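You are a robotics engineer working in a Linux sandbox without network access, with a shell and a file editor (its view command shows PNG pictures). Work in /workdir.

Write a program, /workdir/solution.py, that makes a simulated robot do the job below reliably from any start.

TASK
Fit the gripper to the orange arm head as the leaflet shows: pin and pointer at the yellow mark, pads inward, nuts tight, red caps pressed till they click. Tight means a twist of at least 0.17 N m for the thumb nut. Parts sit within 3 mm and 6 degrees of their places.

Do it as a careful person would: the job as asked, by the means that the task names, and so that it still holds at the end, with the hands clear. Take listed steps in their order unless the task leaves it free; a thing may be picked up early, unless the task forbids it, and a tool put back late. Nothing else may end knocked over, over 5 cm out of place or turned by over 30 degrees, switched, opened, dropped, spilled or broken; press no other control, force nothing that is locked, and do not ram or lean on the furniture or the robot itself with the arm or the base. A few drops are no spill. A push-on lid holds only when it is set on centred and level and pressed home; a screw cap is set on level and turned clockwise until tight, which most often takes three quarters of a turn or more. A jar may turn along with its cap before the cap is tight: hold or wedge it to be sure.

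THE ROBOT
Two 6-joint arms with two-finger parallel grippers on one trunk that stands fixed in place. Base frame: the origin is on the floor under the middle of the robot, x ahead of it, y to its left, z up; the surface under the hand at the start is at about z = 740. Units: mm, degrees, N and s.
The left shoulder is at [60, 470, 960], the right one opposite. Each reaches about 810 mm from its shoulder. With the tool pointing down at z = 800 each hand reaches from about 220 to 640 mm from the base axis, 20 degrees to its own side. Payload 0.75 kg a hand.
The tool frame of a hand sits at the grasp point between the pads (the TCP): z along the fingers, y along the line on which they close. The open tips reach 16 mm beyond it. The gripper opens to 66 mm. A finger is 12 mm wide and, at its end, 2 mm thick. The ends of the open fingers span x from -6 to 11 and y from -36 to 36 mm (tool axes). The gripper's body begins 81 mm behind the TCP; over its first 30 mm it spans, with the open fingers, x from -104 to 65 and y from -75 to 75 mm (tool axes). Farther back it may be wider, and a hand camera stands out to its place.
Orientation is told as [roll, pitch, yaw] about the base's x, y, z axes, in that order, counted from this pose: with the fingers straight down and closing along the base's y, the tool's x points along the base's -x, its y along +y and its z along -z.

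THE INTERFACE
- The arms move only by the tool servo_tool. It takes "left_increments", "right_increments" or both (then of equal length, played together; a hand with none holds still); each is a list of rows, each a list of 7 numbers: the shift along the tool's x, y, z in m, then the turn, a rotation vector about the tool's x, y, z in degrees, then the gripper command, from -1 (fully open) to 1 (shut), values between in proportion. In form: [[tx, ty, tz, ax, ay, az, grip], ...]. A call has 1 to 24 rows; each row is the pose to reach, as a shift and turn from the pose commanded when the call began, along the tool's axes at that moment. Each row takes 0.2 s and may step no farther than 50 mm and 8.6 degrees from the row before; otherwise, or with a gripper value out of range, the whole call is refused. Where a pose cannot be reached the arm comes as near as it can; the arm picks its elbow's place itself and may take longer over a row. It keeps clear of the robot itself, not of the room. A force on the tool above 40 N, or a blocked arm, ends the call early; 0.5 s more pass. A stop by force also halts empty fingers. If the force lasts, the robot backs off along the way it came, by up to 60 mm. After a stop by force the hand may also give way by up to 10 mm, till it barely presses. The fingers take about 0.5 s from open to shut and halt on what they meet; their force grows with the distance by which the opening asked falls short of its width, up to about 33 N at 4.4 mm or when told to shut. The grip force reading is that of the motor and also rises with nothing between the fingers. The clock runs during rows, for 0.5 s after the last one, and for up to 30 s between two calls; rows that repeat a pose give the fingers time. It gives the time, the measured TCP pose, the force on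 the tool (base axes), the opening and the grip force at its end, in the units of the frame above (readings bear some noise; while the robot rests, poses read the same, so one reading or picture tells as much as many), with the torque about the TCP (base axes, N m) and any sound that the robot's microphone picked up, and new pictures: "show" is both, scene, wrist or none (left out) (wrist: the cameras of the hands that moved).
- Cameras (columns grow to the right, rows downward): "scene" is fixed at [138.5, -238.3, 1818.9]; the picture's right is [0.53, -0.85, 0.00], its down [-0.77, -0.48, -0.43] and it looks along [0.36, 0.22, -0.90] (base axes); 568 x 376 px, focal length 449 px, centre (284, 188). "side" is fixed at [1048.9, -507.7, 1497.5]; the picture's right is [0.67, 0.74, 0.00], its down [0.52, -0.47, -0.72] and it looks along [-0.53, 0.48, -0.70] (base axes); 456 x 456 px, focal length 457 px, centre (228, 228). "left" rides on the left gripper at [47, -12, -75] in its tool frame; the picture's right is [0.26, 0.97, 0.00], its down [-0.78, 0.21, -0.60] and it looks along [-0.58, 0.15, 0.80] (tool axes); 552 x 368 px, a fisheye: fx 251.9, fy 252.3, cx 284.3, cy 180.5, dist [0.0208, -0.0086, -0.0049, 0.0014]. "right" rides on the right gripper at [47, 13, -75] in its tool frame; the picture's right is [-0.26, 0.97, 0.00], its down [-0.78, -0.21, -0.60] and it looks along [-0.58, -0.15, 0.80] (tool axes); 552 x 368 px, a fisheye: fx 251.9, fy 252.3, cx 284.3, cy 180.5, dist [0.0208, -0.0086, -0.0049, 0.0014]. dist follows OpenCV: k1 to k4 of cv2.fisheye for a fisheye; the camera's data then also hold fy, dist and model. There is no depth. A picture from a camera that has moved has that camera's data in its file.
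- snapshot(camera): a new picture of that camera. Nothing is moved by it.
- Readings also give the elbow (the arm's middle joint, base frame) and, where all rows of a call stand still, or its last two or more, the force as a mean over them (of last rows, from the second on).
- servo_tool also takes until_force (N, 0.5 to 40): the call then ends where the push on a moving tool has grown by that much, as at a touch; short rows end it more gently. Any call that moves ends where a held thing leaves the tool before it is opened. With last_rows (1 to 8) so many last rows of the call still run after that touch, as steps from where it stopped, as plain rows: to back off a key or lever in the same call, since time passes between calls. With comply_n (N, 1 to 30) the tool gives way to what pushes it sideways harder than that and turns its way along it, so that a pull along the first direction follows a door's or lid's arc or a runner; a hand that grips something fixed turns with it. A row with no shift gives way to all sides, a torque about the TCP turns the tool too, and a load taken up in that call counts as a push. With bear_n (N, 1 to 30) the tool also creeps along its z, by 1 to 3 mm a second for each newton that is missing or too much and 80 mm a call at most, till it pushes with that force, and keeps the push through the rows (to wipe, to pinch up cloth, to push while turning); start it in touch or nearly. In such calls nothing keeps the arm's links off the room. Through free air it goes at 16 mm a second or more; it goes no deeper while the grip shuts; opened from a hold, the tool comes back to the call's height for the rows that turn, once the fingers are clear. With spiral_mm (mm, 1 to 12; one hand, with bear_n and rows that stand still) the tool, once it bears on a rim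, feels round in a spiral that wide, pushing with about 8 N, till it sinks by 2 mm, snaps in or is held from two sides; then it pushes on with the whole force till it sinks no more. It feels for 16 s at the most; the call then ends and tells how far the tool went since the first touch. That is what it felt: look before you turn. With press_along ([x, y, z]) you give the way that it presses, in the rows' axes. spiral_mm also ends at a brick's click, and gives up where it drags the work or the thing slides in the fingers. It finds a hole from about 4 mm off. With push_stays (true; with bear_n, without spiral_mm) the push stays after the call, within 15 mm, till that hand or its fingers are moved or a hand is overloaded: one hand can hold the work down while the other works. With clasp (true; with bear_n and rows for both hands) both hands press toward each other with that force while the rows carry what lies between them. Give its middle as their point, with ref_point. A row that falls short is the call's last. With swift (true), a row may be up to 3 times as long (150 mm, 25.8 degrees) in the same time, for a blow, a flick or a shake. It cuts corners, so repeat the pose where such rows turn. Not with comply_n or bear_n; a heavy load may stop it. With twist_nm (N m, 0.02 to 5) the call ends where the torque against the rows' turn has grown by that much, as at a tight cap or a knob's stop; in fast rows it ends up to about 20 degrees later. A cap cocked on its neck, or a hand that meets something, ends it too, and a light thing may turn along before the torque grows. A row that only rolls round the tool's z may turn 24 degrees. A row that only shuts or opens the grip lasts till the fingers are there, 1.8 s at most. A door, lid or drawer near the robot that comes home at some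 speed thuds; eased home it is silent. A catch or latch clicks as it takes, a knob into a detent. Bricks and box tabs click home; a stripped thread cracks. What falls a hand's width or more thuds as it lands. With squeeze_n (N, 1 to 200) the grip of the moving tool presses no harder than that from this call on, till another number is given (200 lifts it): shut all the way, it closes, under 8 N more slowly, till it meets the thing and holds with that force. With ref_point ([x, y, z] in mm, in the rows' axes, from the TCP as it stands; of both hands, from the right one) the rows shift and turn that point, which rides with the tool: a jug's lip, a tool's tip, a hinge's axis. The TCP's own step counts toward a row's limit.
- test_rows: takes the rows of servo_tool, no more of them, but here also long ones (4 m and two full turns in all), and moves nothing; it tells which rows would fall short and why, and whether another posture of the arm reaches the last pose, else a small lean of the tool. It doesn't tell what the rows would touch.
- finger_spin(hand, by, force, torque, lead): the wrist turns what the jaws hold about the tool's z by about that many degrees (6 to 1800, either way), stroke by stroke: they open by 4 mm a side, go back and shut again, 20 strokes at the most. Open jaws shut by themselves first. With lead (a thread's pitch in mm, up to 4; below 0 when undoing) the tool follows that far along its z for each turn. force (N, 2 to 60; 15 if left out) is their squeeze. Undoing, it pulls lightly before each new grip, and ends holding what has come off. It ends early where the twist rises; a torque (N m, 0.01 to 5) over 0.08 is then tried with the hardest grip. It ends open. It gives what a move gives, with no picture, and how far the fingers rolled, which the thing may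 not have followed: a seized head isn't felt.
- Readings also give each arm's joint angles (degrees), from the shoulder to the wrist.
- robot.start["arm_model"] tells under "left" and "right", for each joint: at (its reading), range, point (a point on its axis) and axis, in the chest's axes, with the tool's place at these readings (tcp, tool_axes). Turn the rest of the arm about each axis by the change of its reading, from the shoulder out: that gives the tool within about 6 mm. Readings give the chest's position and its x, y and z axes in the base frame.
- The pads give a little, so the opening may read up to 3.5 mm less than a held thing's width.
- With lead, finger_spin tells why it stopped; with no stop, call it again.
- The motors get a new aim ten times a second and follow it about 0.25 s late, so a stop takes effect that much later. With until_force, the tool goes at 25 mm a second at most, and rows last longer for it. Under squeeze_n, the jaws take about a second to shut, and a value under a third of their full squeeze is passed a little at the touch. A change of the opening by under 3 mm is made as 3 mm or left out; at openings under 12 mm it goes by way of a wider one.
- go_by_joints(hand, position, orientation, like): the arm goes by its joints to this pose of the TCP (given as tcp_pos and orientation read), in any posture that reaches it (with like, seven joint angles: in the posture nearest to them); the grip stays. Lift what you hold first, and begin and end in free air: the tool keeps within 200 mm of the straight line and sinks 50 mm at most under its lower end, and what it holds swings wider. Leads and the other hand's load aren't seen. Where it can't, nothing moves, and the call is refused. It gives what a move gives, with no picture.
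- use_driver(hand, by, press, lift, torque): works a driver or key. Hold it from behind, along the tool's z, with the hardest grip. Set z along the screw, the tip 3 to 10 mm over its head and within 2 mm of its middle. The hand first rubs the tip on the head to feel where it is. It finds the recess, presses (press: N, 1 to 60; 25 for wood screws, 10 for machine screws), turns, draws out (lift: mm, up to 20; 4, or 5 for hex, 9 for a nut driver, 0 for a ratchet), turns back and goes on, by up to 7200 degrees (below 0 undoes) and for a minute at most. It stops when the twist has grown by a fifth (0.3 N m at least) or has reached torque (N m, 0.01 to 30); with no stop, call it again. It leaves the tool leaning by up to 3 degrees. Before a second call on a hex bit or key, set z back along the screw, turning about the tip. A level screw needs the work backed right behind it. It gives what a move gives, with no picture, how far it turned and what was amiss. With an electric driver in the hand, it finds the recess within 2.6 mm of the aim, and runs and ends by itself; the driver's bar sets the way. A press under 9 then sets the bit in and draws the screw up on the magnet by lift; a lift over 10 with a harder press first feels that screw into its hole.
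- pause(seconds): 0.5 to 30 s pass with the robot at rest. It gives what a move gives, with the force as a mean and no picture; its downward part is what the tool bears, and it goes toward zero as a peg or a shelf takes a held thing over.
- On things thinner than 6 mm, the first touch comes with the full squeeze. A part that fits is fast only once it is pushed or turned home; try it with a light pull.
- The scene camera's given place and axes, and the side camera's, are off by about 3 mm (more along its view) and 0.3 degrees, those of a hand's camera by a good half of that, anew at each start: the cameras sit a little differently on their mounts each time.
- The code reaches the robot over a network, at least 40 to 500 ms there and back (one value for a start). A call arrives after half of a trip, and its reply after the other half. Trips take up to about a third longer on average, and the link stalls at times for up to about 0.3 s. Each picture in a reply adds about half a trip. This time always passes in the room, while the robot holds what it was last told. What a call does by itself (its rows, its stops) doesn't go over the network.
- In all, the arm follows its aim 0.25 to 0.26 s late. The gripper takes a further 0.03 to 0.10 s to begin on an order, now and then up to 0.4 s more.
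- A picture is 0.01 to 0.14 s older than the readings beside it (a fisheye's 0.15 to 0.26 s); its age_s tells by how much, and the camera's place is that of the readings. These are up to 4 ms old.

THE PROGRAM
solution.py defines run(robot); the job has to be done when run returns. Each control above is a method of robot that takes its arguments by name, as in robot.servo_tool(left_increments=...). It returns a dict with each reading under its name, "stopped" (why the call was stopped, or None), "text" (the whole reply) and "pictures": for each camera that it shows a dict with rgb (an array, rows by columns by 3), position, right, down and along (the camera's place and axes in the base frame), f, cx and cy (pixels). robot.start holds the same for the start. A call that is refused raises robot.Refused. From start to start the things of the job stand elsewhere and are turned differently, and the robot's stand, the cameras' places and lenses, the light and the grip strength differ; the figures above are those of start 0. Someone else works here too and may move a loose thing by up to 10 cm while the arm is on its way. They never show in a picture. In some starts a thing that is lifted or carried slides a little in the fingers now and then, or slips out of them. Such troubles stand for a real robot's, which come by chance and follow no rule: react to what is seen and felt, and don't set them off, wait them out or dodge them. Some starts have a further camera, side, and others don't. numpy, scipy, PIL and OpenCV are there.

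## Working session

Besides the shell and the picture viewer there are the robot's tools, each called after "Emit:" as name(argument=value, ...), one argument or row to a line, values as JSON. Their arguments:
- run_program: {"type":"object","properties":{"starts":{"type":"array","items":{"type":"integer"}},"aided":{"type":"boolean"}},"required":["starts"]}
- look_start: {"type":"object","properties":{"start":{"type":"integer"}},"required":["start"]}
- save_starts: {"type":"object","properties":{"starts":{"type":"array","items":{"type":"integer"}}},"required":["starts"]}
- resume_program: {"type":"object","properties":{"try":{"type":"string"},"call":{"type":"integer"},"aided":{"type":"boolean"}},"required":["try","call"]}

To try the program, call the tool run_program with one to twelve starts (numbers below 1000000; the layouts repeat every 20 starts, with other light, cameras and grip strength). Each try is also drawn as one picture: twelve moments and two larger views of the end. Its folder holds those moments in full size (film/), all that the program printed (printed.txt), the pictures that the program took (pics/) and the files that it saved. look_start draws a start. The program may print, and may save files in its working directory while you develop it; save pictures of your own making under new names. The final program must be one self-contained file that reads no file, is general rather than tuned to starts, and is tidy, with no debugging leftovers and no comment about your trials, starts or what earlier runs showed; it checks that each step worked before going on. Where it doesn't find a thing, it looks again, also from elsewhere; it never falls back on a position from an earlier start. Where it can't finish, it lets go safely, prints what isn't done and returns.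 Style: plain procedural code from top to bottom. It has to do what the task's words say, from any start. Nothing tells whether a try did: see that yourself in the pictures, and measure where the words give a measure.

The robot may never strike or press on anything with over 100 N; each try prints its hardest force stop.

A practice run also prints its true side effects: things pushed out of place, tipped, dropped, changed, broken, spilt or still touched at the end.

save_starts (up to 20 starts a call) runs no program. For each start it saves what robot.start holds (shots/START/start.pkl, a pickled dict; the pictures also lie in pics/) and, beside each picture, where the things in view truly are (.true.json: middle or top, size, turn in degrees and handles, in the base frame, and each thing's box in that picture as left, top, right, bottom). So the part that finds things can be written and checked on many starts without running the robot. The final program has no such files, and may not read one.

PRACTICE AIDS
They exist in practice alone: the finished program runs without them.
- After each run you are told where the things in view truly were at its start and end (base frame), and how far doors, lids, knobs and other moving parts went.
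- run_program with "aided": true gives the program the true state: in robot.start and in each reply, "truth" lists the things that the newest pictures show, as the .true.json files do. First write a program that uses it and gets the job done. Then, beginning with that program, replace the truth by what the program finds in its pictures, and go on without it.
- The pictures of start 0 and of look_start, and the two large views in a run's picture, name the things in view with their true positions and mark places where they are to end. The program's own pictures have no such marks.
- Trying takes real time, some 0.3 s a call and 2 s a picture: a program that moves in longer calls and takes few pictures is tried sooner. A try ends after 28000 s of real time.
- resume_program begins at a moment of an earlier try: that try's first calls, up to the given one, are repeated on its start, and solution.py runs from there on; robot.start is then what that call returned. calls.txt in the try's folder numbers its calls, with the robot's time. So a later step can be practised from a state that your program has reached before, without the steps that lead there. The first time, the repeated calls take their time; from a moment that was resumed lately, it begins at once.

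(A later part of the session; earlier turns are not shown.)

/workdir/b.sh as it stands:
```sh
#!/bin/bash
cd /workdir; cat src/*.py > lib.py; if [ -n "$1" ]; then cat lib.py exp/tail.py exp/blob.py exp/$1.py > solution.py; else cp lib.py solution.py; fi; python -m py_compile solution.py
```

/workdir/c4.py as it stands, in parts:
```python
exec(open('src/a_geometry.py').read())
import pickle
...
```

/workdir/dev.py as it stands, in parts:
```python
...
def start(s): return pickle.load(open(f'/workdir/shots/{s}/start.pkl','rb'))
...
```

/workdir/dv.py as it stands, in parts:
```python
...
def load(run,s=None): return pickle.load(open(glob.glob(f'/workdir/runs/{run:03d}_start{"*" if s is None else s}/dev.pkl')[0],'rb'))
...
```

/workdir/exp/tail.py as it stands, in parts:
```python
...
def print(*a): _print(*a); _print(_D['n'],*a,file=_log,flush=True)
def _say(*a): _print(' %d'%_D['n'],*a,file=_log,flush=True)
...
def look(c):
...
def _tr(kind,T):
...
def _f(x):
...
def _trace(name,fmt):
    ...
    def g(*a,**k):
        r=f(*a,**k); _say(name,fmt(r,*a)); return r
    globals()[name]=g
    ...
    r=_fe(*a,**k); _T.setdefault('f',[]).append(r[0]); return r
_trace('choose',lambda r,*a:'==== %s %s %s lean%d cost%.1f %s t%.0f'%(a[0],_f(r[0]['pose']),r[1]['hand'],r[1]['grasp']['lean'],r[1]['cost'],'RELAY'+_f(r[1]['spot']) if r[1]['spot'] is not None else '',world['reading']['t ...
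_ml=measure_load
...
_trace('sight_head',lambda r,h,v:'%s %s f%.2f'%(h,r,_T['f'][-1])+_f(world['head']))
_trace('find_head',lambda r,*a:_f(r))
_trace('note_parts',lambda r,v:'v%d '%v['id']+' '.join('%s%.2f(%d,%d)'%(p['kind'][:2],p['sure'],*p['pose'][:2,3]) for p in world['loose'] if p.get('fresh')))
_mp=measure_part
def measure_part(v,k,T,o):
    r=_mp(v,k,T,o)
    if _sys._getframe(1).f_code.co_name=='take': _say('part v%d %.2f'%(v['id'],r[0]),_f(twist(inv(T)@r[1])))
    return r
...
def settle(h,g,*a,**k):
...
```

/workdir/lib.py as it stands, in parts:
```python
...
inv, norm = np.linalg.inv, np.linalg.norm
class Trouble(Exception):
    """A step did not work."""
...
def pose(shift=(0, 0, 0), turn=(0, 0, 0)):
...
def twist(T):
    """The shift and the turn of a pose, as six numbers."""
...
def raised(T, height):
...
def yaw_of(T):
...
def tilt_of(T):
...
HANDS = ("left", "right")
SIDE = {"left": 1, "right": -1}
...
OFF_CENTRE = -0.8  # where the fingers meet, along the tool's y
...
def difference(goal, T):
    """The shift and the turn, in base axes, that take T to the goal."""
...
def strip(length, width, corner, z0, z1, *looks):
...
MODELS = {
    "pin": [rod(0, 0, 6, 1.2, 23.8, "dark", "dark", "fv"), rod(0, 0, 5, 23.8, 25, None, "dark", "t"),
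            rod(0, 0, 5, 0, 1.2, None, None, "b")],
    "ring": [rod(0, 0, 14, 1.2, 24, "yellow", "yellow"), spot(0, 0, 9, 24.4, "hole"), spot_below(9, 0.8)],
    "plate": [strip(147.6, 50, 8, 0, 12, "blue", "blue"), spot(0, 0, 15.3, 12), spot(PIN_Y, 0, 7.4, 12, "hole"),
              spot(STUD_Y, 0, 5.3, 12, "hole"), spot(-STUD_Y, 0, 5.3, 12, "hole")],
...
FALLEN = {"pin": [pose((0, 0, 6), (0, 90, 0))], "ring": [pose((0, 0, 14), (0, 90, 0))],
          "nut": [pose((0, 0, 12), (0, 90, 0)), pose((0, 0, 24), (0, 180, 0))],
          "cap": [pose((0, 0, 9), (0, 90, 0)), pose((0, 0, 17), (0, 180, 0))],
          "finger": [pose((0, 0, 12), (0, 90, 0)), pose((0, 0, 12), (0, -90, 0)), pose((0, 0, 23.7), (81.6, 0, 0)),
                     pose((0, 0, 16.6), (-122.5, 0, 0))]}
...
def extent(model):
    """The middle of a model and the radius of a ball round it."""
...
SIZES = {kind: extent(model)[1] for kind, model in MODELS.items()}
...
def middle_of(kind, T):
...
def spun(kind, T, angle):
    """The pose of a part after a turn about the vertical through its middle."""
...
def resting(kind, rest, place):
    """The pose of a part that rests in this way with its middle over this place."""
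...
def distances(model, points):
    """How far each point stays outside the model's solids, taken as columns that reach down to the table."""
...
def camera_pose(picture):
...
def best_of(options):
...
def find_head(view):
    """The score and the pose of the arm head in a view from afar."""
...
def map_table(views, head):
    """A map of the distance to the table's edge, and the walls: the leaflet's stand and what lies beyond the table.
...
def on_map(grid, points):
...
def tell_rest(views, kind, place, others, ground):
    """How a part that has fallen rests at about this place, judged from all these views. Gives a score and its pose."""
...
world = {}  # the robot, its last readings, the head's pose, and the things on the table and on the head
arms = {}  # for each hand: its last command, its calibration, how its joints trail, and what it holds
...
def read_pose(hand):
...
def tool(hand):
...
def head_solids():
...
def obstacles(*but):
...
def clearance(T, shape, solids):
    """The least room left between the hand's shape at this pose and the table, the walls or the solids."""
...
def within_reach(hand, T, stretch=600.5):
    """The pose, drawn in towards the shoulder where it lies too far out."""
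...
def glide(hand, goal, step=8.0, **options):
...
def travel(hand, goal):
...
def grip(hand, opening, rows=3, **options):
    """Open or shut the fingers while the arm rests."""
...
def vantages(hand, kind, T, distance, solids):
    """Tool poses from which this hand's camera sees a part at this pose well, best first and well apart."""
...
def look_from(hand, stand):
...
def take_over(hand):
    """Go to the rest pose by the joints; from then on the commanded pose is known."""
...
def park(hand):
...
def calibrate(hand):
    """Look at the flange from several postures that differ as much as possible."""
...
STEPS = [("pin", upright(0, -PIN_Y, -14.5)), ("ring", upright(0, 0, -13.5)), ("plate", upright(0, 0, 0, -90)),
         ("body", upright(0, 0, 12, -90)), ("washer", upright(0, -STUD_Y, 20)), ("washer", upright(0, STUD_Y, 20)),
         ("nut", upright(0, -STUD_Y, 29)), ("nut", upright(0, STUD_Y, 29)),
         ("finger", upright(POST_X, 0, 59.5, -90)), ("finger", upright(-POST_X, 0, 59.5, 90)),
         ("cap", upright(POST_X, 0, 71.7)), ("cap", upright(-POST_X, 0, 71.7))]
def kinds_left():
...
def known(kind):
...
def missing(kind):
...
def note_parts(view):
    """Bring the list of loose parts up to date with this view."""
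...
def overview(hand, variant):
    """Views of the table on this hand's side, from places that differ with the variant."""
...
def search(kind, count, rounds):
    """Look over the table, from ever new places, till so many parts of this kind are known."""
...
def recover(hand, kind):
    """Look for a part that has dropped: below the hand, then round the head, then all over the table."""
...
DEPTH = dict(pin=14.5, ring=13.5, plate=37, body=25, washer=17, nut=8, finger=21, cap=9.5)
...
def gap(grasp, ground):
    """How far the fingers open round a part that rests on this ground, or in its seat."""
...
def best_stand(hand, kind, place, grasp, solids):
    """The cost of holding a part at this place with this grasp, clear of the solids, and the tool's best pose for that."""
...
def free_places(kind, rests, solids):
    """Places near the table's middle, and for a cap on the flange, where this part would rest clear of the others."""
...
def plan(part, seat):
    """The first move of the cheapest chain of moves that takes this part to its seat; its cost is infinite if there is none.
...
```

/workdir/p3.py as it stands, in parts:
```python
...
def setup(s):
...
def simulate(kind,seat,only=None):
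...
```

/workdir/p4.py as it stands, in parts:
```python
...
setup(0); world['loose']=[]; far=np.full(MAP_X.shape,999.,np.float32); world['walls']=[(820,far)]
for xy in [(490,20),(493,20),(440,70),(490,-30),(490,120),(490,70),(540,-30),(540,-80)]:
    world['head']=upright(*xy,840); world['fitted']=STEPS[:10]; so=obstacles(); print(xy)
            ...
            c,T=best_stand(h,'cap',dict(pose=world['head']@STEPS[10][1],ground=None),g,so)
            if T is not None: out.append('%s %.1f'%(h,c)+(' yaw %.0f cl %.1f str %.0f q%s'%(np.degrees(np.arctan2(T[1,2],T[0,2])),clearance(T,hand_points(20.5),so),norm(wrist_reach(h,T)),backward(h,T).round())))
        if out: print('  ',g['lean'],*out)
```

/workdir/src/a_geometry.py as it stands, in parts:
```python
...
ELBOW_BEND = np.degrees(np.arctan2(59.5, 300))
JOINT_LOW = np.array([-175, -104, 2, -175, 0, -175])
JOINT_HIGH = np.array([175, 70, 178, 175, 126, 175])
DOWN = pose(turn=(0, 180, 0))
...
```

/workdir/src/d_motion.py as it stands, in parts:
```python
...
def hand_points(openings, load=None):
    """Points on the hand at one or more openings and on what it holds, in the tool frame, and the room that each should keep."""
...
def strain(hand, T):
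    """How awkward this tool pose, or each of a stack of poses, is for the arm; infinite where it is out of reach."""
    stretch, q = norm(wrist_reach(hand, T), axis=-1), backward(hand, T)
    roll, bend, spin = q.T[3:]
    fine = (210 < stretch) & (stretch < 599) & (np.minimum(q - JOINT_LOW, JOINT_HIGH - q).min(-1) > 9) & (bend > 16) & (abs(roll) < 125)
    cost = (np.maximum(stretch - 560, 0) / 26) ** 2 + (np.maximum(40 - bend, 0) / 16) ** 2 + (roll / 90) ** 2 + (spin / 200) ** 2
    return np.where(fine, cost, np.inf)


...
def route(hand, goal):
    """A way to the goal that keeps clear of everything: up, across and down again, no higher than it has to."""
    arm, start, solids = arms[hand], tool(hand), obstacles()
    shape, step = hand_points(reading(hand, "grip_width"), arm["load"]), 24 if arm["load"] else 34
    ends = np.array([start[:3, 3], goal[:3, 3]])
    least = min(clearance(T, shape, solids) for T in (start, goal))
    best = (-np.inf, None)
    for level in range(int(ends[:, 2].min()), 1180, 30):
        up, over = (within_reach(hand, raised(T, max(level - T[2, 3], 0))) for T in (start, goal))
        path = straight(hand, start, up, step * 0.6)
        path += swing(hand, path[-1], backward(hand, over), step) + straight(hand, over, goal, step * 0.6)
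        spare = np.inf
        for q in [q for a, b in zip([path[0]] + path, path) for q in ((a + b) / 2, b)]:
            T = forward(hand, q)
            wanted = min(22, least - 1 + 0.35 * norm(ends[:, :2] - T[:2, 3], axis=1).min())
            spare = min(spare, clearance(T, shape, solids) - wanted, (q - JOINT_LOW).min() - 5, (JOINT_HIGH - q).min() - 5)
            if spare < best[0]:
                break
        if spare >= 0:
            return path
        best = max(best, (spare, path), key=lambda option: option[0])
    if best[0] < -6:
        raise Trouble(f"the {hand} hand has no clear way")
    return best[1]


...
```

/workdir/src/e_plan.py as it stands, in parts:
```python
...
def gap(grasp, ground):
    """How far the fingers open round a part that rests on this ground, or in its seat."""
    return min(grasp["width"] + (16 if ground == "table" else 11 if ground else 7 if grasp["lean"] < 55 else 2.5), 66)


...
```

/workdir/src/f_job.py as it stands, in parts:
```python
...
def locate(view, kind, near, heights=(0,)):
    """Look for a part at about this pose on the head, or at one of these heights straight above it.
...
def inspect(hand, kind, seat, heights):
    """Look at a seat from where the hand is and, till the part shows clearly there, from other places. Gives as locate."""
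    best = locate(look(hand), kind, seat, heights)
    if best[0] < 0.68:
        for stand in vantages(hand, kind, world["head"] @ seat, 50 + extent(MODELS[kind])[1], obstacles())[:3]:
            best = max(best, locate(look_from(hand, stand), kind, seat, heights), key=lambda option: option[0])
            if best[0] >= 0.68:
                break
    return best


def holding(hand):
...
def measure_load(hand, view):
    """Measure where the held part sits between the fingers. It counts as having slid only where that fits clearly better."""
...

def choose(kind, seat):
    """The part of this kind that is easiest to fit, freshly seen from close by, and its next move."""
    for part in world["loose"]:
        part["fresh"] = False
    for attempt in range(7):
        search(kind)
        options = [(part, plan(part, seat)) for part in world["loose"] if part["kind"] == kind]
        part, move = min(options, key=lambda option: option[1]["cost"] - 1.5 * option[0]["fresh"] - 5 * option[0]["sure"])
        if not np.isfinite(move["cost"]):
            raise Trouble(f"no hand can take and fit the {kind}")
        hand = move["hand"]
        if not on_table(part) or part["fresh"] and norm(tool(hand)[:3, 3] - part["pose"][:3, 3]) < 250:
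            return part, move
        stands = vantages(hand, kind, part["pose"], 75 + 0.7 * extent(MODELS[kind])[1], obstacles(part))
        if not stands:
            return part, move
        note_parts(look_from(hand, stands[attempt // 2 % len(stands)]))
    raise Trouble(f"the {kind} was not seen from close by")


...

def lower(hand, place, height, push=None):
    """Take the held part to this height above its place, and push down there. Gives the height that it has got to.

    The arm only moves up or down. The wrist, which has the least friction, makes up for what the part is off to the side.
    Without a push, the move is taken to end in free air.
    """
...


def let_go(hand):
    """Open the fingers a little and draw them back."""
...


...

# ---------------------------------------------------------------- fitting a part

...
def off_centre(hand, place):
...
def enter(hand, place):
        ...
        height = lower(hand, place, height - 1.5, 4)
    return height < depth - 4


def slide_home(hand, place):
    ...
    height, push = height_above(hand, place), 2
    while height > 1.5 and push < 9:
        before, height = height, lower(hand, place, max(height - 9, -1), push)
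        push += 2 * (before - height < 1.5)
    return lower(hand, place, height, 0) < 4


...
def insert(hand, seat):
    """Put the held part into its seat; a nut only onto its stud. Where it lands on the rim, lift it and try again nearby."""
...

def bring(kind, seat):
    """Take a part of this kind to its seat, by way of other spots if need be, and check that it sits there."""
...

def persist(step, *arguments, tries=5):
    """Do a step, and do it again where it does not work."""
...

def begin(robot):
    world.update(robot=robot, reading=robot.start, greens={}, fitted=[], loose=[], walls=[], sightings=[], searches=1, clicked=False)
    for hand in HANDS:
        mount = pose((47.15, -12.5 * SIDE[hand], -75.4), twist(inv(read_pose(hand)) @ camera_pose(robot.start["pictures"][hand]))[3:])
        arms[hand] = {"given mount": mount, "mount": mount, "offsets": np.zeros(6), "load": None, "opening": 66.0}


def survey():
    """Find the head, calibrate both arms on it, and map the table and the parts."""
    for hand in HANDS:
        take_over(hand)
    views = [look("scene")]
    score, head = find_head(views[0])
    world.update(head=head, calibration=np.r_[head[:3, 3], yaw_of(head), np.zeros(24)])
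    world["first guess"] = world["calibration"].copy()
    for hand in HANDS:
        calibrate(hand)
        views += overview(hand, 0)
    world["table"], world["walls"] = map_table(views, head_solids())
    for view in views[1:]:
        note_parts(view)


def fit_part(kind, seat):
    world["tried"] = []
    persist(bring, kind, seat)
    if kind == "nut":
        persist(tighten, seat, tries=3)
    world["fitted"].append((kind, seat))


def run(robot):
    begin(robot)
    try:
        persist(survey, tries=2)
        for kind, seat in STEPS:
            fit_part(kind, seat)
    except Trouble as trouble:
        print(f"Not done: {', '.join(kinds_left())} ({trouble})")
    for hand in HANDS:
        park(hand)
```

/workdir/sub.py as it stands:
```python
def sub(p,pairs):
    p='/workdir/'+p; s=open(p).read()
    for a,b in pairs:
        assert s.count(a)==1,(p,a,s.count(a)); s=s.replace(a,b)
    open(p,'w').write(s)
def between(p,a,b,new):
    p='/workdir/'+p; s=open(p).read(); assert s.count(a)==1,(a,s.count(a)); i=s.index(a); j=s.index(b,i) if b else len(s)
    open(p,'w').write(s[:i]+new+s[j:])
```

```bash
cd /workdir && python - <<'E'
import pickle
st=pickle.load(open('shots/0/start.pkl','rb'))
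m=st['arm_model']['left']
print(m['at'],m['range'])
E
grep "short\]" runs/0[12]*/log.txt | cut -c1-200; grep -h "==== cap" runs/02*_start*/log.txt | grep -i "lean[5-9]"; grep -l "==== cap" runs/02*/log.txt
```

```text
[51.51, 15.16, 0.0, 70.92, 0.01, 95.16, 51.39] [[-175.0, 175.0], [-104.0, 70.0], [0.0, 0.0], [2.0, 178.0], [-175.0, 175.0], [-105.0, 126.0], [-175.0, 175.0]]
runs/020_start40/log.txt: 84   [short] n: row 1 (row 1: the arm can't take that pose from this posture; short by 0.0 mm and 3.0 degrees)
runs/020_start47/log.txt: 264   [short] n: row 1 (row 1: the arm can't take that pose from this posture; short by 0.0 mm and 3.0 degrees)
runs/020_start50/log.txt: 144   [short] n: row 1 (row 1: the arm can't take that pose from this posture; short by 0.0 mm and 3.0 degrees)
runs/020_start58/log.txt: 179   [short] n: row 1 (row 1: the arm can't take that pose from this posture; short by 0.0 mm and 4.0 degrees)
 686 choose ==== cap <536.9 -71.7 840.1 y0.1 t0.0> right lean72 cost21.5  t1543
 701 choose ==== cap <447.0 75.1 839.9 y-0.4 t0.0> left lean79 cost13.1  t1563
 735 choose ==== cap <477.5 -208.9 739.9 y0.0 t0.0> right lean50 cost5.5  t1643
 633 choose ==== cap <442.6 -24.4 839.5 y-0.1 t0.0> left lean79 cost23.7  t1463
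 646 choose ==== cap <442.6 -24.4 839.5 y11.9 t0.0> left lean79 cost25.2  t1496
 622 choose ==== cap <441.5 -25.2 840.1 y0.0 t0.0> left lean79 cost22.8  t1388
 664 choose ==== cap <444.7 -23.1 839.6 y-0.4 t0.0> left lean79 cost23.4  t1354
 575 choose ==== cap <395.9 23.5 840.0 y-0.7 t0.0> left lean65 cost11.9  t1286
 710 choose ==== cap <444.4 -26.4 839.5 y-1.0 t0.0> right lean72 cost25.4  t1587
 596 choose ==== cap <445.0 -24.4 839.8 y-0.2 t0.0> left lean79 cost23.0  t1320
 648 choose ==== cap <440.0 -19.3 839.7 y0.1 t0.0> left lean72 cost24.0  t1329
 676 choose ==== cap <439.2 66.7 839.7 y0.1 t0.0> left lean79 cost20.1  t1382
 670 choose ==== cap <445.5 -21.2 839.8 y0.2 t0.0> left lean79 cost22.2  t1350
 675 choose ==== cap <442.0 -24.4 839.4 y-0.4 t0.0> left lean79 cost22.2  t1439
 176 choose ==== cap <546.5 -119.5 740.0 y0.0 t0.0> right lean50 cost3.9  t346
runs/020_start47/log.txt
runs/020_start51/log.txt
runs/022_start80/log.txt
runs/022_start81/log.txt
runs/022_start82/log.txt
runs/022_start83/log.txt
runs/022_start84/log.txt
runs/022_start86/log.txt
runs/022_start88/log.txt
runs/022_start89/log.txt
runs/022_start90/log.txt
runs/023_start100/log.txt
runs/023_start101/log.txt
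runs/023_start102/log.txt
runs/023_start103/log.txt
runs/023_start104/log.txt
runs/023_start105/log.txt
runs/023_start106/log.txt
runs/023_start107/log.txt
runs/023_start108/log.txt
runs/023_start109/log.txt
runs/023_start111/log.txt
runs/023_start114/log.txt
```

```bash
cd /workdir && python - <<'E'
from sub import *
sub('src/a_geometry.py',[('''JOINT_LOW = np.array([-175, -104, 2, -175, 0, -175])
JOINT_HIGH = np.array([175, 70, 178, 175, 126, 175])''','''JOINT_LOW = np.array([-168, -98, 9, -167, 7, -167])  # the joints' ranges, less what their readings may be off
JOINT_HIGH = np.array([168, 68, 170, 167, 118, 167])''')])
sub('src/d_motion.py',[('(np.minimum(q - JOINT_LOW, JOINT_HIGH - q).min(-1) > 9)','((JOINT_LOW < q) & (q < JOINT_HIGH)).all(-1)'),
('(q - JOINT_LOW).min() - 5, (JOINT_HIGH - q).min() - 5)','(q - JOINT_LOW).min() + 2, (JOINT_HIGH - q).min() + 2)')])
sub('src/e_plan.py',[('7 if grasp["lean"] < 55 else 2.5)','7 if grasp["lean"] < 55 else -1)')])
sub('p4.py',[('hand_points(20.5)','hand_points(17)'),('(440,70),(490,-30),(490,120),(490,70),','(490,-30),(543,-28),')])
E
./b.sh; export OMP_NUM_THREADS=1; python p4.py;  python p3.py 5 11 13 16 18
```

```text
(490, 20)
   66 left 11.6 yaw -105 cl 1.4 str 589 q[ 27.  60.  38.  67.  76. -93.]
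   72 left 10.0 yaw -105 cl 2.2 str 586 q[ 26.  61.  41.  74.  76. -98.] right 12.3 yaw 100 cl 1.3 str 588 q[ 30.  62.  39.  75.  68. -95.]
   78 left 9.7 yaw -105 cl 2.6 str 584 q[  26.   62.   42.   81.   77. -103.] right 12.0 yaw 100 cl 1.5 str 585 q[  29.   63.   42.   83.   68. -101.]
   84 left 9.8 yaw -105 cl 2.9 str 583 q[  25.   64.   43.   87.   79. -106.] right 12.2 yaw 100 cl 1.7 str 583 q[  29.   64.   43.   90.   70. -106.]
   90 left 10.3 yaw -105 cl 1.8 str 583 q[  25.   67.   43.   93.   81. -109.] right 12.4 yaw 100 cl 1.4 str 584 q[  29.   67.   42.   96.   72. -110.]
(493, 20)
   66 left 12.1 yaw -105 cl 1.4 str 591 q[ 27.  61.  36.  67.  76. -92.]
   72 left 10.4 yaw -105 cl 2.2 str 588 q[ 26.  62.  39.  74.  76. -97.] right 12.8 yaw 100 cl 1.3 str 590 q[ 30.  63.  37.  74.  68. -94.]
   78 left 10.1 yaw -105 cl 2.6 str 586 q[  25.   63.   40.   81.   77. -102.] right 12.4 yaw 100 cl 1.5 str 587 q[  29.   64.   40.   82.   69. -100.]
   84 left 10.2 yaw -105 cl 2.9 str 586 q[  25.   65.   41.   87.   79. -105.] right 12.5 yaw 100 cl 1.7 str 586 q[  29.   65.   41.   89.   70. -105.]
   90 left 10.6 yaw -105 cl 1.8 str 586 q[  25.   68.   41.   93.   81. -108.] right 12.8 yaw 100 cl 1.4 str 586 q[  29.   68.   40.   96.   72. -109.]
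(490, -30)
   66 right 10.9 yaw 105 cl 1.4 str 584 q[ 26.  58.  42.  68.  76. -95.]
   72 left 13.2 yaw -100 cl 1.3 str 593 q[ 31.  64.  35.  74.  67. -92.] right 9.4 yaw 105 cl 2.2 str 581 q[  25.   59.   44.   74.   76. -100.]
   78 left 12.8 yaw -100 cl 1.5 str 590 q[ 30.  65.  38.  82.  68. -99.] right 9.2 yaw 105 cl 2.6 str 579 q[  25.   61.   45.   81.   78. -104.]
   84 left 12.9 yaw -100 cl 1.7 str 588 q[  30.   66.   39.   89.   69. -104.] right 9.3 yaw 105 cl 2.9 str 579 q[  24.   63.   46.   87.   79. -108.]
   90 left 14.2 yaw -95 cl 0.8 str 572 q[  30.   63.   50.  101.   67. -115.] right 9.8 yaw 105 cl 1.8 str 579 q[  24.   65.   45.   93.   82. -111.]
(543, -28)
   72 right 16.2 yaw 95 cl 0.4 str 597 q[ 24.  66.  31.  73.  70. -91.]
   78 right 15.9 yaw 95 cl 0.6 str 594 q[ 24.  66.  34.  81.  70. -97.]
   84 right 16.1 yaw 95 cl 0.7 str 593 q[  23.   68.   35.   88.   71. -102.]
(540, -30)
   72 right 15.5 yaw 95 cl 0.4 str 593 q[ 24.  64.  35.  74.  69. -93.]
   78 right 15.3 yaw 95 cl 0.6 str 590 q[ 23.  65.  37.  82.  70. -99.]
   84 right 15.5 yaw 95 cl 0.7 str 589 q[  23.   66.   38.   89.   71. -104.]
(540, -80)
   72 right 13.0 yaw 100 cl 1.3 str 591 q[ 19.  63.  36.  73.  78. -96.]
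   78 right 12.8 yaw 100 cl 1.5 str 590 q[  19.   65.   38.   80.   79. -100.]
   84 right 12.9 yaw 100 cl 1.7 str 589 q[  18.   67.   38.   86.   81. -104.]
   90 right 14.0 yaw 95 cl 0.8 str 572 q[  18.   63.   50.   95.   78. -113.]
 5  [440.  70.] 6s pi l12/12(4) | ri l0/0(4) | pl l6/6(4) | bo l42/42(12) l6/6 | wa l18/18(4) | wa r0/0(8) l0/0 | nu l18/18(5) | nu r0/0(8) l0/0 | fi l24/24(5) | fi r36/36(7) | ca r18/18(16)F l60/60 | ca r30/30(6)
11  [490. 120.] 5s pi l12/12(4) | ri l6/6(4) | pl l6/6(5) | bo l6/6(4) | wa r36/36(6) | wa r0/0(8) l0/0 | nu l30/30(5) | nu r0/0(8) l0/0 | fi l24/24(5) | fi r-41/-41(12) l6/6 | ca r30/30(19)F l66/66 | ca r48/48(8)
13  [540. -30.] 7s pi r36/36(7) | ri r30/30(5) | pl l0/0(14) l54/54 | bo l48/48(15) | wa r18/18(5) | wa r36/36(12) l30/30 | nu r18/18(5) | nu r42/42(7) | fi r48/48(10) | fi r6/6(11) r42/42 | ca r12/12(29)F r72/72 | ca r30/30(6)
16* [440.  70.] 8s pi l12/12(4) | ri IMPOSSIBLE | pl l-41/-41(11) l6/6 | bo IMPOSSIBLE | wa l18/18(4) | wa l6/6(4) | nu r18/18(5) | nu l30/30(6) | fi r48/48(8) | fi r36/36(7) | ca r18/18(19)F l48/48 | ca r30/30(6)
18  [540. -80.] 10s pi r30/30(6) | ri r18/18(4) | pl l0/0(12) r42/42 | bo l-41/-41(24) l0/0 r42/42 | wa r12/12(4) | wa r36/36(9) | nu r12/12(4) | nu r36/36(6) | fi r36/36(7) | fi r30/30(6) | ca r12/12(26)F r72/72 | ca r18/18(5)
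```

```bash
cd /workdir && python - <<'E'
from sub import *
between('src/f_job.py','def choose(','def lower(','''def examine(hand, part):
    """Look at a part that may have fallen over from several sides, to tell how it rests."""
    kind, solids = part["kind"], obstacles(part)
    views = [look_from(hand, stand) for stand in vantages(hand, kind, part["pose"], 50, solids)[:3]]
    if views:
        score, T = tell_rest(views[::-1], kind, middle_of(kind, part["pose"]), solids, part["ground"])
        if score > 0.55:
            part["pose"] = T


def choose(kind, seat):
    """The part of this kind that is easiest to fit, freshly seen from close by, and its next move."""
    for part in world["loose"]:
        part["fresh"] = False
    for attempt in range(7):
        search(kind, 1, 8)
        if not known(kind):
            break
        options = [(part, plan(part, seat)) for part in known(kind)]
        part, move = min(options, key=lambda option: option[1]["cost"] - 1.5 * option[0]["fresh"] - 5 * option[0]["sure"])
        hand = move["hand"]
        stands = vantages(hand, kind, part["pose"], 75 + 0.7 * SIZES[kind], obstacles(part))
        near = part["fresh"] and norm(tool(hand)[:3, 3] - part["pose"][:3, 3]) < 250
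        if stands and part["ground"] == "table" and not near:
            note_parts(look_from(hand, stands[attempt // 2 % len(stands)]))
            continue
        if kind in world["fallen"] and kind in FALLEN and part["ground"]:
            examine(hand, part)
            move = plan(part, seat)
        if np.isfinite(move["cost"]):
            return part, move
        part["sure"] -= 0.2
        raise Trouble(f"no hand can take and fit the {kind}")
    raise Trouble(f"the {kind} was not found")


def take(part, move):
    """Measure the part from just above, grip it and lift it."""
    hand, grasp, kind, solids = move["hand"], move["grasp"], part["kind"], obstacles(part)
    part["pose"], opening = move["start"] @ inv(grasp["tool"]), max(gap(grasp, part["ground"]), grasp["width"] + 4)
    shape = hand_points(max(opening, 32))
    height = next((height for height in (26, 40, 54) if clearance(raised(move["start"], height - 4), shape, solids) > 6), 66)
    grip(hand, max(opening, 32), 1)
    travel(hand, within_reach(hand, raised(move["start"], height)))
    settle(hand, within_reach(hand, raised(move["start"], height)), within=2, tries=2)
    if part["ground"]:
        score, T = measure_part(look(hand), kind, part["pose"], solids, part["ground"])
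    else:
        score, T, head = locate(look(hand), kind, inv(world["head"]) @ part["pose"])
        T = head @ T
    if score < 0.55 or norm(middle_of(kind, T) - middle_of(kind, part["pose"])) > 14 or abs(difference(T, part["pose"])[5]) > 15:
        part["sure"] -= 0.3
        raise Trouble(f"the {kind} is not where it was seen")
    part["pose"], stand = T, T @ grasp["tool"]
    settle(hand, within_reach(hand, raised(stand, height - 4)), within=1, tries=3)
    grip(hand, opening, 1)
    glide(hand, stand, 4, free=False)
    if (tool(hand) - stand)[2, 3] < 7:
        settle(hand, stand, within=1.1, tries=3)
    if (tool(hand) - stand)[2, 3] > 4:
        glide(hand, raised(stand, height))
        raise Trouble(f"the fingers did not get down to the {kind}")
    grip(hand, 0, 4)
    held = inv(tool(hand)) @ T
    held[1, 3] = inv(grasp["tool"])[1, 3] + OFF_CENTRE
    arms[hand]["load"] = dict(grasp, kind=kind, pose=pose(held[:3, 3], twist(inv(grasp["tool"]))[3:]))
    if not holding(hand):
        let_go(hand, part["ground"])
        world["fallen"].add(kind)
        raise Trouble(f"the fingers missed the {kind}")
    world["loose"] = [other for other in world["loose"] if other is not part]
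    glide(hand, raised(stand, 30 if part["ground"] else DEPTH[kind] + 12), 6)
    measure_load(hand, look(hand))


def height_above(hand, place):
    return (tool(hand) @ arms[hand]["load"]["pose"] - place)[2, 3]


''')
between('src/f_job.py','def let_go(','# ---------------------------------------------------------------- fitting a part','''def let_go(hand, ground=None):
    """Open the fingers a little and draw them back."""
    load = arms[hand]["load"]
    grip(hand, max(gap(load, ground), load["width"] + 2.5), 3)
    arms[hand]["load"] = None
    glide(hand, raised(tool(hand) @ pose((0, 0, -40)), 8), 6)


def set_down(hand, place, ground):
    """Set the held part down at this pose, on the table or on the flange, and see that it stays so."""
    load, solids = arms[hand]["load"], obstacles()
    travel(hand, raised(place, 20) @ inv(load["pose"]))
    measure_load(hand, look(hand))
    settle(hand, raised(place, 14) @ inv(load["pose"]), load["pose"], 1.5, 2)
    lower(hand, place, 6)
    if lower(hand, place, -1, 1.5) > 6:
        lower(hand, place, 40, 0)
        raise Trouble(f"something is in the way of the {load['kind']}")
    let_go(hand, ground)
    score, T = measure_part(look(hand), load["kind"], place, solids, ground)
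    world["loose"].append(dict(kind=load["kind"], pose=T if score > 0.55 else place, ground=ground, sure=0.75))
    if score <= 0.55:
        world["fallen"].add(load["kind"])


def put_aside(hand):
    """Set the held part down on a free spot, upright if it can be."""
    load, solids = arms[hand]["load"], obstacles()
    kind, grasp = load["kind"], dict(load, tool=inv(load["pose"]))
    for rests, height in itertools.product(([np.eye(4)], FALLEN.get(kind, [])), (0, 2.5, 5)):
        options = [(*best_stand(hand, kind, dict(place, pose=raised(place["pose"], height)), grasp, solids), place["ground"])
                   for place in free_places(kind, rests, solids)]
        cost, stand, ground = min(options, key=lambda option: option[0], default=(np.inf, None, None))
        if np.isfinite(cost):
            return set_down(hand, raised(stand @ load["pose"], -height), ground)
    raise Trouble(f"there is no place to set the {kind} down")


''')
sub('src/f_job.py',[('50 + extent(MODELS[kind])[1]','50 + SIZES[kind]'),
('''    return height < depth - 4

''','''    return height < depth - 4 and off_centre(hand, place) < 3.5

'''),
('''    while height > 1.5 and push < 9:''','''    while height > 1.5 and push < 9 and off_centre(hand, place) < 4.5:'''),
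('''    return lower(hand, place, height, 0) < 4
''','''    return lower(hand, place, height, 0) < 4 and off_centre(hand, place) < 4.5
''')])
between('src/f_job.py','def bring(','def persist(','''def check_seat(hand, kind, seat):
    """See that the part which this hand has just left sits in its seat; a nut only on its stud."""
    score, T, _ = inspect(hand, kind, seat, (7, 3.5) if kind == "nut" else np.arange(0, DEPTH[kind] + 2, 4))
    if score < 0.55:
        recover(hand, kind)
        raise Trouble(f"the {kind} does not show in its seat")
    if kind != "nut" and norm((T - seat)[:3, 3]) > 3.5 or kind == "cap" and not world["clicked"]:
        world["loose"].append(dict(kind=kind, pose=world["head"] @ T, ground=None, sure=1.0))
        raise Trouble(f"the {kind} is not down in its seat")


def bring(kind, seat):
    """Take a part of this kind to its seat, by way of other places if need be."""
    for world["detours"] in range(6):
        part, move = choose(kind, seat)
        hand, place = move["hand"], move["end"] @ inv(move["grasp"]["tool"])
        world["tried"].append((hand, move["grasp"]["lean"]))
        take(part, move)
        if move["ground"]:
            set_down(hand, place, move["ground"])
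            world["tried"].pop()
            continue
        try:
            insert(hand, inv(world["head"]) @ place)
        except Trouble:
            if holding(hand) or off_centre(hand, place) > 10:
                raise
        let_go(hand)
        return check_seat(hand, kind, seat)
    raise Trouble(f"the {kind} does not get to its seat")


def free_hands():
    """After a step that did not work: set down what the hands still hold, and look for what they have lost."""
    for hand in HANDS:
        load = arms[hand]["load"]
        if holding(hand):
            put_aside(hand)
        elif load:
            arms[hand]["load"] = None
            recover(hand, load["kind"])


''')
between('src/f_job.py','def begin(',None,'''def begin(robot):
    world.update(robot=robot, reading=robot.start, greens={}, head=None, fitted=[], loose=[], fallen=set(), walls=[],
                 searches=1, clicked=False)
    for hand in HANDS:
        mount = pose((47.15, -12.5 * SIDE[hand], -75.4), twist(inv(read_pose(hand)) @ camera_pose(robot.start["pictures"][hand]))[3:])
        arms[hand] = {"given mount": mount, "mount": mount, "offsets": np.zeros(6), "load": None, "opening": 66.0}
    for hand in HANDS:
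        take_over(hand)


def survey():
    """Find the head, calibrate both arms on it, and map the table and the parts."""
    views = [look("scene")]
    score, head = find_head(views[0])
    for hand in HANDS:
        if score < 0.5:
            score, head = best_of([(score, head)] + [find_head(view) for view in overview(hand, 1)])
    if score < 0.5:
        raise Trouble("the arm head was not found")
    world.update(head=head, sightings=[], calibration=np.r_[head[:3, 3], yaw_of(head), np.zeros(24)])
    world["first guess"] = world["calibration"].copy()
    for hand in HANDS:
        calibrate(hand)
        views += overview(hand, 0)
    world["table"], world["walls"] = map_table(views, head_solids())
    for view in views[1:]:
        note_parts(view)


def fit_part(kind, seat):
    world["tried"] = []
    persist(bring, kind, seat, tries=7)
    if kind == "nut":
        persist(tighten, seat)
    world["fitted"].append((kind, seat))


def withdraw(hand):
    """Set down what this hand holds, and take it to its rest."""
    if holding(hand):
        put_aside(hand)
    arms[hand]["load"] = None
    park(hand)


def run(robot):
    begin(robot)
    try:
        persist(survey)
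        for kind, seat in STEPS:
            fit_part(kind, seat)
    except Trouble as trouble:
        print(f"Not done: {', '.join(kinds_left())} ({trouble})")
    for hand in HANDS:
        try:
            withdraw(hand)
        except (Trouble, robot.Refused) as trouble:
            print(f"The {hand} hand is not at its rest ({trouble})")
''')
sub('src/f_job.py',[('*arguments, tries=5','*arguments, tries=3')])
sub('exp/tail.py',[("'RELAY'+_f(r[1]['spot']) if r[1]['spot'] is not None else ''","'RELAY'+_f(r[1]['end']@inv(r[1]['grasp']['tool'])) if r[1]['ground'] else ''"),
('''def measure_part(v,k,T,o):
    r=_mp(v,k,T,o)
    if _sys._getframe(1).f_code.co_name=='take': _say('part v%d %.2f'%(v['id'],r[0]),_f(twist(inv(T)@r[1])))''',
'''def measure_part(v,k,T,o,g='table'):
    r=_mp(v,k,T,o,g)
    if _sys._getframe(1).f_code.co_name in('take','set_down'): _say('part v%d %.2f'%(v['id'],r[0]),_f(difference(r[1],T)),_tr(k,T))'''),
("'%s%.2f(%d,%d)'%(p['kind'][:2],p['sure'],*p['pose'][:2,3])","'%s%.2f(%d,%d%s)'%(p['kind'][:2],p['sure'],*p['pose'][:2,3],'' if p['pose'][2,2]>.9 and p['ground']=='table' else ' t%d %s'%(tilt_of(p['pose']),p['ground']))"),
("_trace('find_head'","_trace('tell_rest',lambda r,vs,k,*a:_f(r)+_tr(k,r[1]) if len(vs)>1 else None)\n_trace('find_head'"),
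("r=f(*a,**k); _say(name,fmt(r,*a)); return r","r=f(*a,**k); t=fmt(r,*a)\n        if t is not None: _say(name,t)\n        return r")])
E
./b.sh; cat > p5.py <<'E'
from p3 import *
def job(s):
    setup(s); rng=np.random.default_rng(s); base=list(world['loose']); out=[]; t0=time.process_time()
    for i,(kind,seat) in enumerate(STEPS):
        if kind not in FALLEN or i in (9,): continue
        for rest in FALLEN[kind]:
            world['fitted']=STEPS[:i]; left=kinds_left(); world['loose']=[]
            for p in base:
                if missing(p['kind'])>(p['kind']==kind): world['loose'].append(p)
            so=obstacles()
            while True:
                xy=np.array([rng.uniform(300,600),rng.uniform(-330,330),740.]); P=xy[None]
                if distances(so,P)[0]>SIZES[kind]+3 and on_map(world['table'],P)[0]>20 and on_map(world['walls'][0][1],P)[0]>25: break
            part=dict(kind=kind,pose=spun(kind,resting(kind,rest,xy),rng.uniform(0,360)),ground='table',sure=1); world['loose'].append(part)
            out.append('%s%d t%d'%(kind[:2],i,round(tilt_of(rest)))+simulate(kind,seat,part)+(' @%d,%d d%d'%(*xy[:2],distances(so,P)[0])))
    return '%2d %.0fs '%(s,time.process_time()-t0)+'\n      '.join(out)
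if __name__=='__main__':
    with mp.Pool(2) as p:
        for l in p.imap(job,list(map(int,sys.argv[1:])) or range(20)): print(l,flush=True)
E
export OMP_NUM_THREADS=1; time python p5.py 0 3 7 13
```

```text
 0 10s pi0 t90 r12/12(16) r-41/48 @491,-151 d23
      ri1 t90 l-5/-5(14) l-47/42 @304,206 d78
      nu6 t90 IMPOSSIBLE @481,151 d23
      nu6 t180 l42/-47(17) l-48/42 @580,208 d80
      nu7 t90 r-47/42(9) @557,-307 d22
      nu7 t180 l-42/48(17) l-47/42 @352,239 d111
      fi8 t90 r0/0(16) l-23/66 @308,-247 d111
      fi8 t90 l0/0(17) r-17/72 @415,328 d200
      fi8 t82 l27/-53(16) l42/42 @340,146 d42
      fi8 t123 l-44/78(15) @566,286 d158
      ca10 t90 r12/12(21) l-5/84 @471,-117 d29
      ca10 t180 r54/-35(26) l-5/84 @567,-180 d82
      ca11 t90 l-29/60(10) @325,219 d91
      ca11 t180 l-42/48(17) r-41/48 @371,248 d120
 3 14s pi0 t90 r48/-41(12) l18/18 @325,-173 d47
      ri1 t90 l42/-47(12) l0/0 @334,-71 d33
      nu6 t90 l-47/42(9) @521,301 d123
      nu6 t180 r-41/48(17) r-47/42 @387,-329 d101
      nu7 t90 r6/6(15) l-35/54 @389,-122 d84
      nu7 t180 r42/-47(19) l-36/54 @531,-309 d20
      fi8 t90 r-41/48(14) l18/18 @412,-270 d38
      fi8 t90 r0/0(15) r-35/54 @489,-133 d72
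      fi8 t82 r-2/-2(18) r27/-53 l18/18 @516,-185 d41
      fi8 t123 l-44/78(17) @527,249 d71
      ca10 t90 IMPOSSIBLE @554,-70 d32
      ca10 t180 l-42/48(19) l-23/66 @387,244 d66
      ca11 t90 r30/-59(16)F r29/30 @468,-66 d28
      ca11 t180 r-42/48(17) r-41/48 @358,-211 d173
 7 9s pi0 t90 l-41/48(8) @487,262 d17
      ri1 t90 IMPOSSIBLE @546,196 d21
      nu6 t90 l42/-47(12) r18/18 @598,193 d115
      nu6 t180 r42/-47(21) l-41/48 @596,-187 d49
      nu7 t90 r0/0(14) r-47/42 @483,-300 d82
      nu7 t180 l-42/48(17) r-47/42 @357,126 d48
      fi8 t90 r-47/42(15) r36/36 @410,-327 d48
      fi8 t90 r-11/78(11) @522,-269 d44
      fi8 t82 l39/-41(14) r42/42 @452,245 d167
      fi8 t123 r14/14(21) l-44/78 @479,-290 d75
      ca10 t90 r-11/78(14) @396,-230 d92
      ca10 t180 l-42/48(24) r-12/78 @413,315 d237
      ca11 t90 r-41/48(9) @502,-230 d78
      ca11 t180 l-42/48(17) l-41/48 @329,308 d157
13 8s pi0 t90 IMPOSSIBLE @543,-157 d19
      ri1 t90 l-47/42(7) @335,207 d76
      nu6 t90 l-41/48(12) r24/24 @374,182 d104
      nu6 t180 l42/-47(18) r-48/42 @461,156 d78
      nu7 t90 r6/6(15) r-47/42 @590,-252 d29
      nu7 t180 l42/-47(17) l-48/42 @465,146 d68
      fi8 t90 r48/-41(17) r48/48 @464,-295 d48
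      fi8 t90 l-5/-5(16) r-23/66 @436,153 d75
      fi8 t82 r33/-47(16) r48/48 @337,69 d95
      fi8 t123 l-2/-2(22) l-44/78 @578,294 d216
      ca10 t90 r-12/78(21) @411,-153 d21
      ca10 t180 r48/-41(29) r-12/78 @496,-224 d48
      ca11 t90 r-41/48(9) @431,-328 d190
      ca11 t180 l-41/48(17) l-41/48 @419,305 d227
real	0m25.417s
user	0m45.872s
sys	0m0.763s
```

```bash
cd /workdir && python - <<'E'
import re,glob
for f in sorted(glob.glob('runs/022_*/log.txt')):
    out=[];cur=''
    for l in open(f):
        if 'longest_stroke left' in l: cur=l.split('longest_stroke')[1].strip()
        elif 'longest_stroke right' in l: cur+=' '+l.split('longest_stroke')[1].strip()+': '
        elif ' turn ' in l and cur: cur+=l.split('Mz')[1].split()[0][-2:]+('' if float(l.split(' w')[1].split()[0])>20 else '(w)')+' '
        elif '[st]' in l and cur: cur+='[st]'
        elif ('Trying' in l or '====' in l) and cur: out.append(cur+(l.strip()[:50] if 'Trying' in l else '')); cur=''
    print(f[5:16]); [print('   ',o) for o in out]
E
grep -i "nut" runs/022_start80/printed.txt | head; ls runs/022_start80; grep -h -B14 -A6 "not tight" runs/022_*/log.txt | cut -c1-150 | head -70
```

```text
022_start80
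    left 40 lean 31 right 136 lean 31: 08 07 04 09 05 05 07 07 09 10 05 09 05 06 05 32 28 
    left 176 lean 8 right 16 lean 38: 08 07 09 10 07 10 09 11 07 07 09 12 25 22 28 09(w) 32 
022_start81
    left 64 lean 31 right 136 lean 31: 07 05 06 08 10 06 07 10 06 07 08 11 10 13 08 19 13 14 21 13 15 19 24 19 380 Trying again: the nut is not tight
    left 64 lean 31 right 136 lean 31: 23 22 26 23 28 28 29 29 
    left 176 lean 8 right 16 lean 38: 08 07 08 08 07 04 08 07 08 07 05 12 20 18 24 24 28 
022_start82
    left 40 lean 31 right 136 lean 31: 03 06 07 05 10 06 08 06 03 06 08 06 05 07 05 19 19 23 22 22 22 26 26 
    left 176 lean 8 right 16 lean 38: 07 07 10 08 07 08 06 08 10 06 11 11 41 37 
022_start83
    left 128 lean 16 right 136 lean 31: 08 07 07 10 06 09 11 07 05 08 06 11 06 08 03 24 27 30 
    left 176 lean 0 right 16 lean 38: 08 11 10 12 06 08 10 09 05 08 10 11 35 [st]08(w) 29 
022_start84
    left 40 lean 31 right 136 lean 24: 08 09 10 09 13 10 08 09 10 09 12 355 Trying again: the nut is not tight
    left 40 lean 31 right 136 lean 24: 11 09 06 09 20 26 26 34 30 
    left 160 lean 16 right 16 lean 38: 09 09 08 12 09 11 04 08 02 09 07 09 09 22 23 20 20 18 24 26 19 543 Trying again: the nut is not tight
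    left 160 lean 16 right 16 lean 38: 26 27 34 31 
022_start86
    left 40 lean 31 right 136 lean 31: 04 04 08 02 06 08 06 02 06 04 05 09 06 04 06 33 29 
    left 160 lean 8 right 16 lean 38: 12 08 04 07 08 09 07 09 04 10 04 11 08 48 44 
022_start87
022_start88
    left 64 lean 31 right 136 lean 31: 10 05 06 10 11 03 06 07 06 10 06 14 09 06 03 21 26 22 26 26 26 28 33 
    left 176 lean 0 right 16 lean 38: 09 09 07 10 10 10 12 10 11 13 08 12 36 17(w) [st]08(w) 43 
022_start89
    left 40 lean 31 right 120 lean 24: 10 08 07 06 05 10 07 07 06 05 04 08 06 04 09 10 06 38 44 
    left 176 lean 8 right 16 lean 38: 12 07 08 08 08 09 10 11 09 10 09 10 18 18 23 27 29 32 
022_start90
    left 40 lean 31 right 136 lean 31: 09 08 05 10 07 09 08 06 10 05 07 10 08 09 09 30 24 25 35 
    left 176 lean 8 right 16 lean 38: 09 09 12 09 10 10 07 07 11 11 11 11 26 33 16 17 22 [st]07(w) [st]02(w) 
022_start93
022_start98
calls.txt
dev.pkl
film
film.png
log.txt
pics
printed.txt
solution.py
 332 turn 136 Mz0.10 w23.1 TRUE 490 -40 882 y-144 t0
 336 turn 136 Mz0.13 w22.8 TRUE 490 -40 882 y83 t0
 340 turn 136 Mz0.08 w23.1 TRUE 490 -40 881 y-53 t0
 344 turn 136 Mz0.19 w22.8 TRUE 490 -40 881 y-157 t0
 348 turn 136 Mz0.13 w22.8 TRUE 490 -40 881 y-159 t0
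 352 turn 136 Mz0.14 w22.8 TRUE 490 -40 881 y-160 t0
 356 turn 136 Mz0.21 w23.1 TRUE 490 -40 881 y-161 t0
 360 turn 136 Mz0.13 w23.1 TRUE 490 -40 881 y-162 t0
 364 turn 136 Mz0.15 w23.1 TRUE 490 -40 881 y-162 t0
 368 turn 136 Mz0.19 w23.1 TRUE 490 -40 881 y-163 t0
 372 turn 136 Mz0.24 w23.1 TRUE 490 -40 881 y-164 t0
 376 turn 136 Mz0.19 w23.1 TRUE 490 -40 881 y-164 t0
 380 measure_head f0.87 [ 0.  -0.9 -0.3  0.2  0.1 -0.1]
 380 locate v58 0.80 [0.1 0.2 0.2] e [0.8  0.8  0.81] c [0.98 0.98 0.98] TRUE 490 -40 881 y-164 t0
380 Trying again: the nut is not tight
 380 longest_stroke left 64 lean 31
 380 longest_stroke right 136 lean 31
 383 measure_head f0.79 [-0.4  0.2 -0.4 -0.1  0.  -0.2]
 383 locate v59 0.77 [ 0.1 -0.2  0.1] e [0.33 0.86 0.83] c [0.74 0.82 0.82] TRUE 490 -40 881 y-164 t0
 387 turn 136 Mz0.23 w23.1 TRUE 490 -40 881 y-165 t0
 391 turn 136 Mz0.22 w23.1 TRUE 490 -40 881 y-165 t0
--
 299 locate v62 0.75 [ 0.2 -0.3  6.6] e [0.75 0.75 0.3 ] c [0.96 0.96 0.92] TRUE 490 -40 888 y-57 t0
 303 turn 136 Mz0.08 w23.0 TRUE 490 -40 888 y168 t0
 307 turn 136 Mz0.09 w22.9 TRUE 490 -40 887 y31 t0
 311 turn 136 Mz0.10 w23.2 TRUE 490 -40 887 y-105 t0
 315 turn 136 Mz0.09 w22.7 TRUE 490 -40 886 y118 t0
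 319 turn 136 Mz0.13 w23.2 TRUE 490 -40 886 y-17 t0
 323 turn 136 Mz0.10 w22.7 TRUE 490 -40 885 y-154 t0
 327 turn 136 Mz0.08 w23.2 TRUE 490 -40 885 y71 t0
 333 turn 136 Mz0.09 w22.7 TRUE 490 -40 885 y-64 t0
 337 turn 136 Mz0.10 w23.2 TRUE 490 -40 884 y160 t0
 341 turn 136 Mz0.09 w22.7 TRUE 490 -40 884 y25 t0
 347 turn 136 Mz0.12 w23.0 TRUE 490 -40 883 y-114 t0
 355 measure_head f0.75 [-0.   0.9  0.1 -0.4 -0.3  0. ]
 355 locate v63 0.86 [ 0.1 -0.1  0.5] e [0.86 0.87 0.88] c [0.96 0.96 0.96] TRUE 490 -40 883 y-115 t0
355 Trying again: the nut is not tight
 355 longest_stroke left 40 lean 31
 355 longest_stroke right 136 lean 24
 358 measure_head f0.71 [-0.1  0.5  0.6 -0.6 -0.1 -0.1]
 358 locate v64 0.77 [ 0.2 -0.3  1.5] e [0.77 0.76 0.76] c [0.91 0.91 0.91] TRUE 490 -40 883 y-115 t0
 362 turn 136 Mz0.11 w22.9 TRUE 490 -40 883 y111 t0
 366 turn 136 Mz0.09 w23.0 TRUE 490 -40 882 y-26 t0
--
 492 turn 160 Mz0.09 w22.8 TRUE 490 80 883 y-162 t0
 496 turn 160 Mz0.07 w22.8 TRUE 490 80 882 y40 t0
 500 turn 160 Mz0.09 w23.2 TRUE 490 80 882 y-119 t0
 504 turn 160 Mz0.09 w22.8 TRUE 490 80 881 y78 t0
 510 turn 160 Mz0.22 w22.8 TRUE 490 80 881 y12 t0
 515 turn 160 Mz0.23 w22.9 TRUE 490 80 881 y11 t0
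 519 turn 160 Mz0.20 w22.9 TRUE 490 80 881 y10 t0
 523 turn 160 Mz0.20 w22.9 TRUE 490 80 881 y9 t0
 527 turn 160 Mz0.18 w22.9 TRUE 490 80 881 y8 t0
 531 turn 160 Mz0.24 w23.0 TRUE 490 80 881 y8 t0
 535 turn 160 Mz0.26 w23.1 TRUE 490 80 881 y7 t0
 539 turn 160 Mz0.19 w23.1 TRUE 490 80 881 y6 t0
 543 measure_head f0.81 [ 0.3 -0.8  0.3  0.1 -0.3 -0. ]
 543 locate v76 0.84 [ 0.2  0.  -0.2] e [0.84 0.83 0.86] c [0.83 0.83 0.83] TRUE 490 80 881 y6 t0
543 Trying again: the nut is not tight
 543 longest_stroke left 160 lean 16
 543 longest_stroke right 16 lean 38
 546 measure_head f0.79 [-0.3 -0.1 -0.3  0.2  0.1  0. ]
 546 locate v77 0.83 [-0.1  0.1 -0.1] e [0.83 0.83 0.83] c [0.89 0.9  0.9 ] TRUE 490 80 881 y6 t0
 550 turn 160 Mz0.26 w23.1 TRUE 490 80 881 y6 t0
 554 turn 160 Mz0.27 w23.2 TRUE 490 80 881 y5 t0
```

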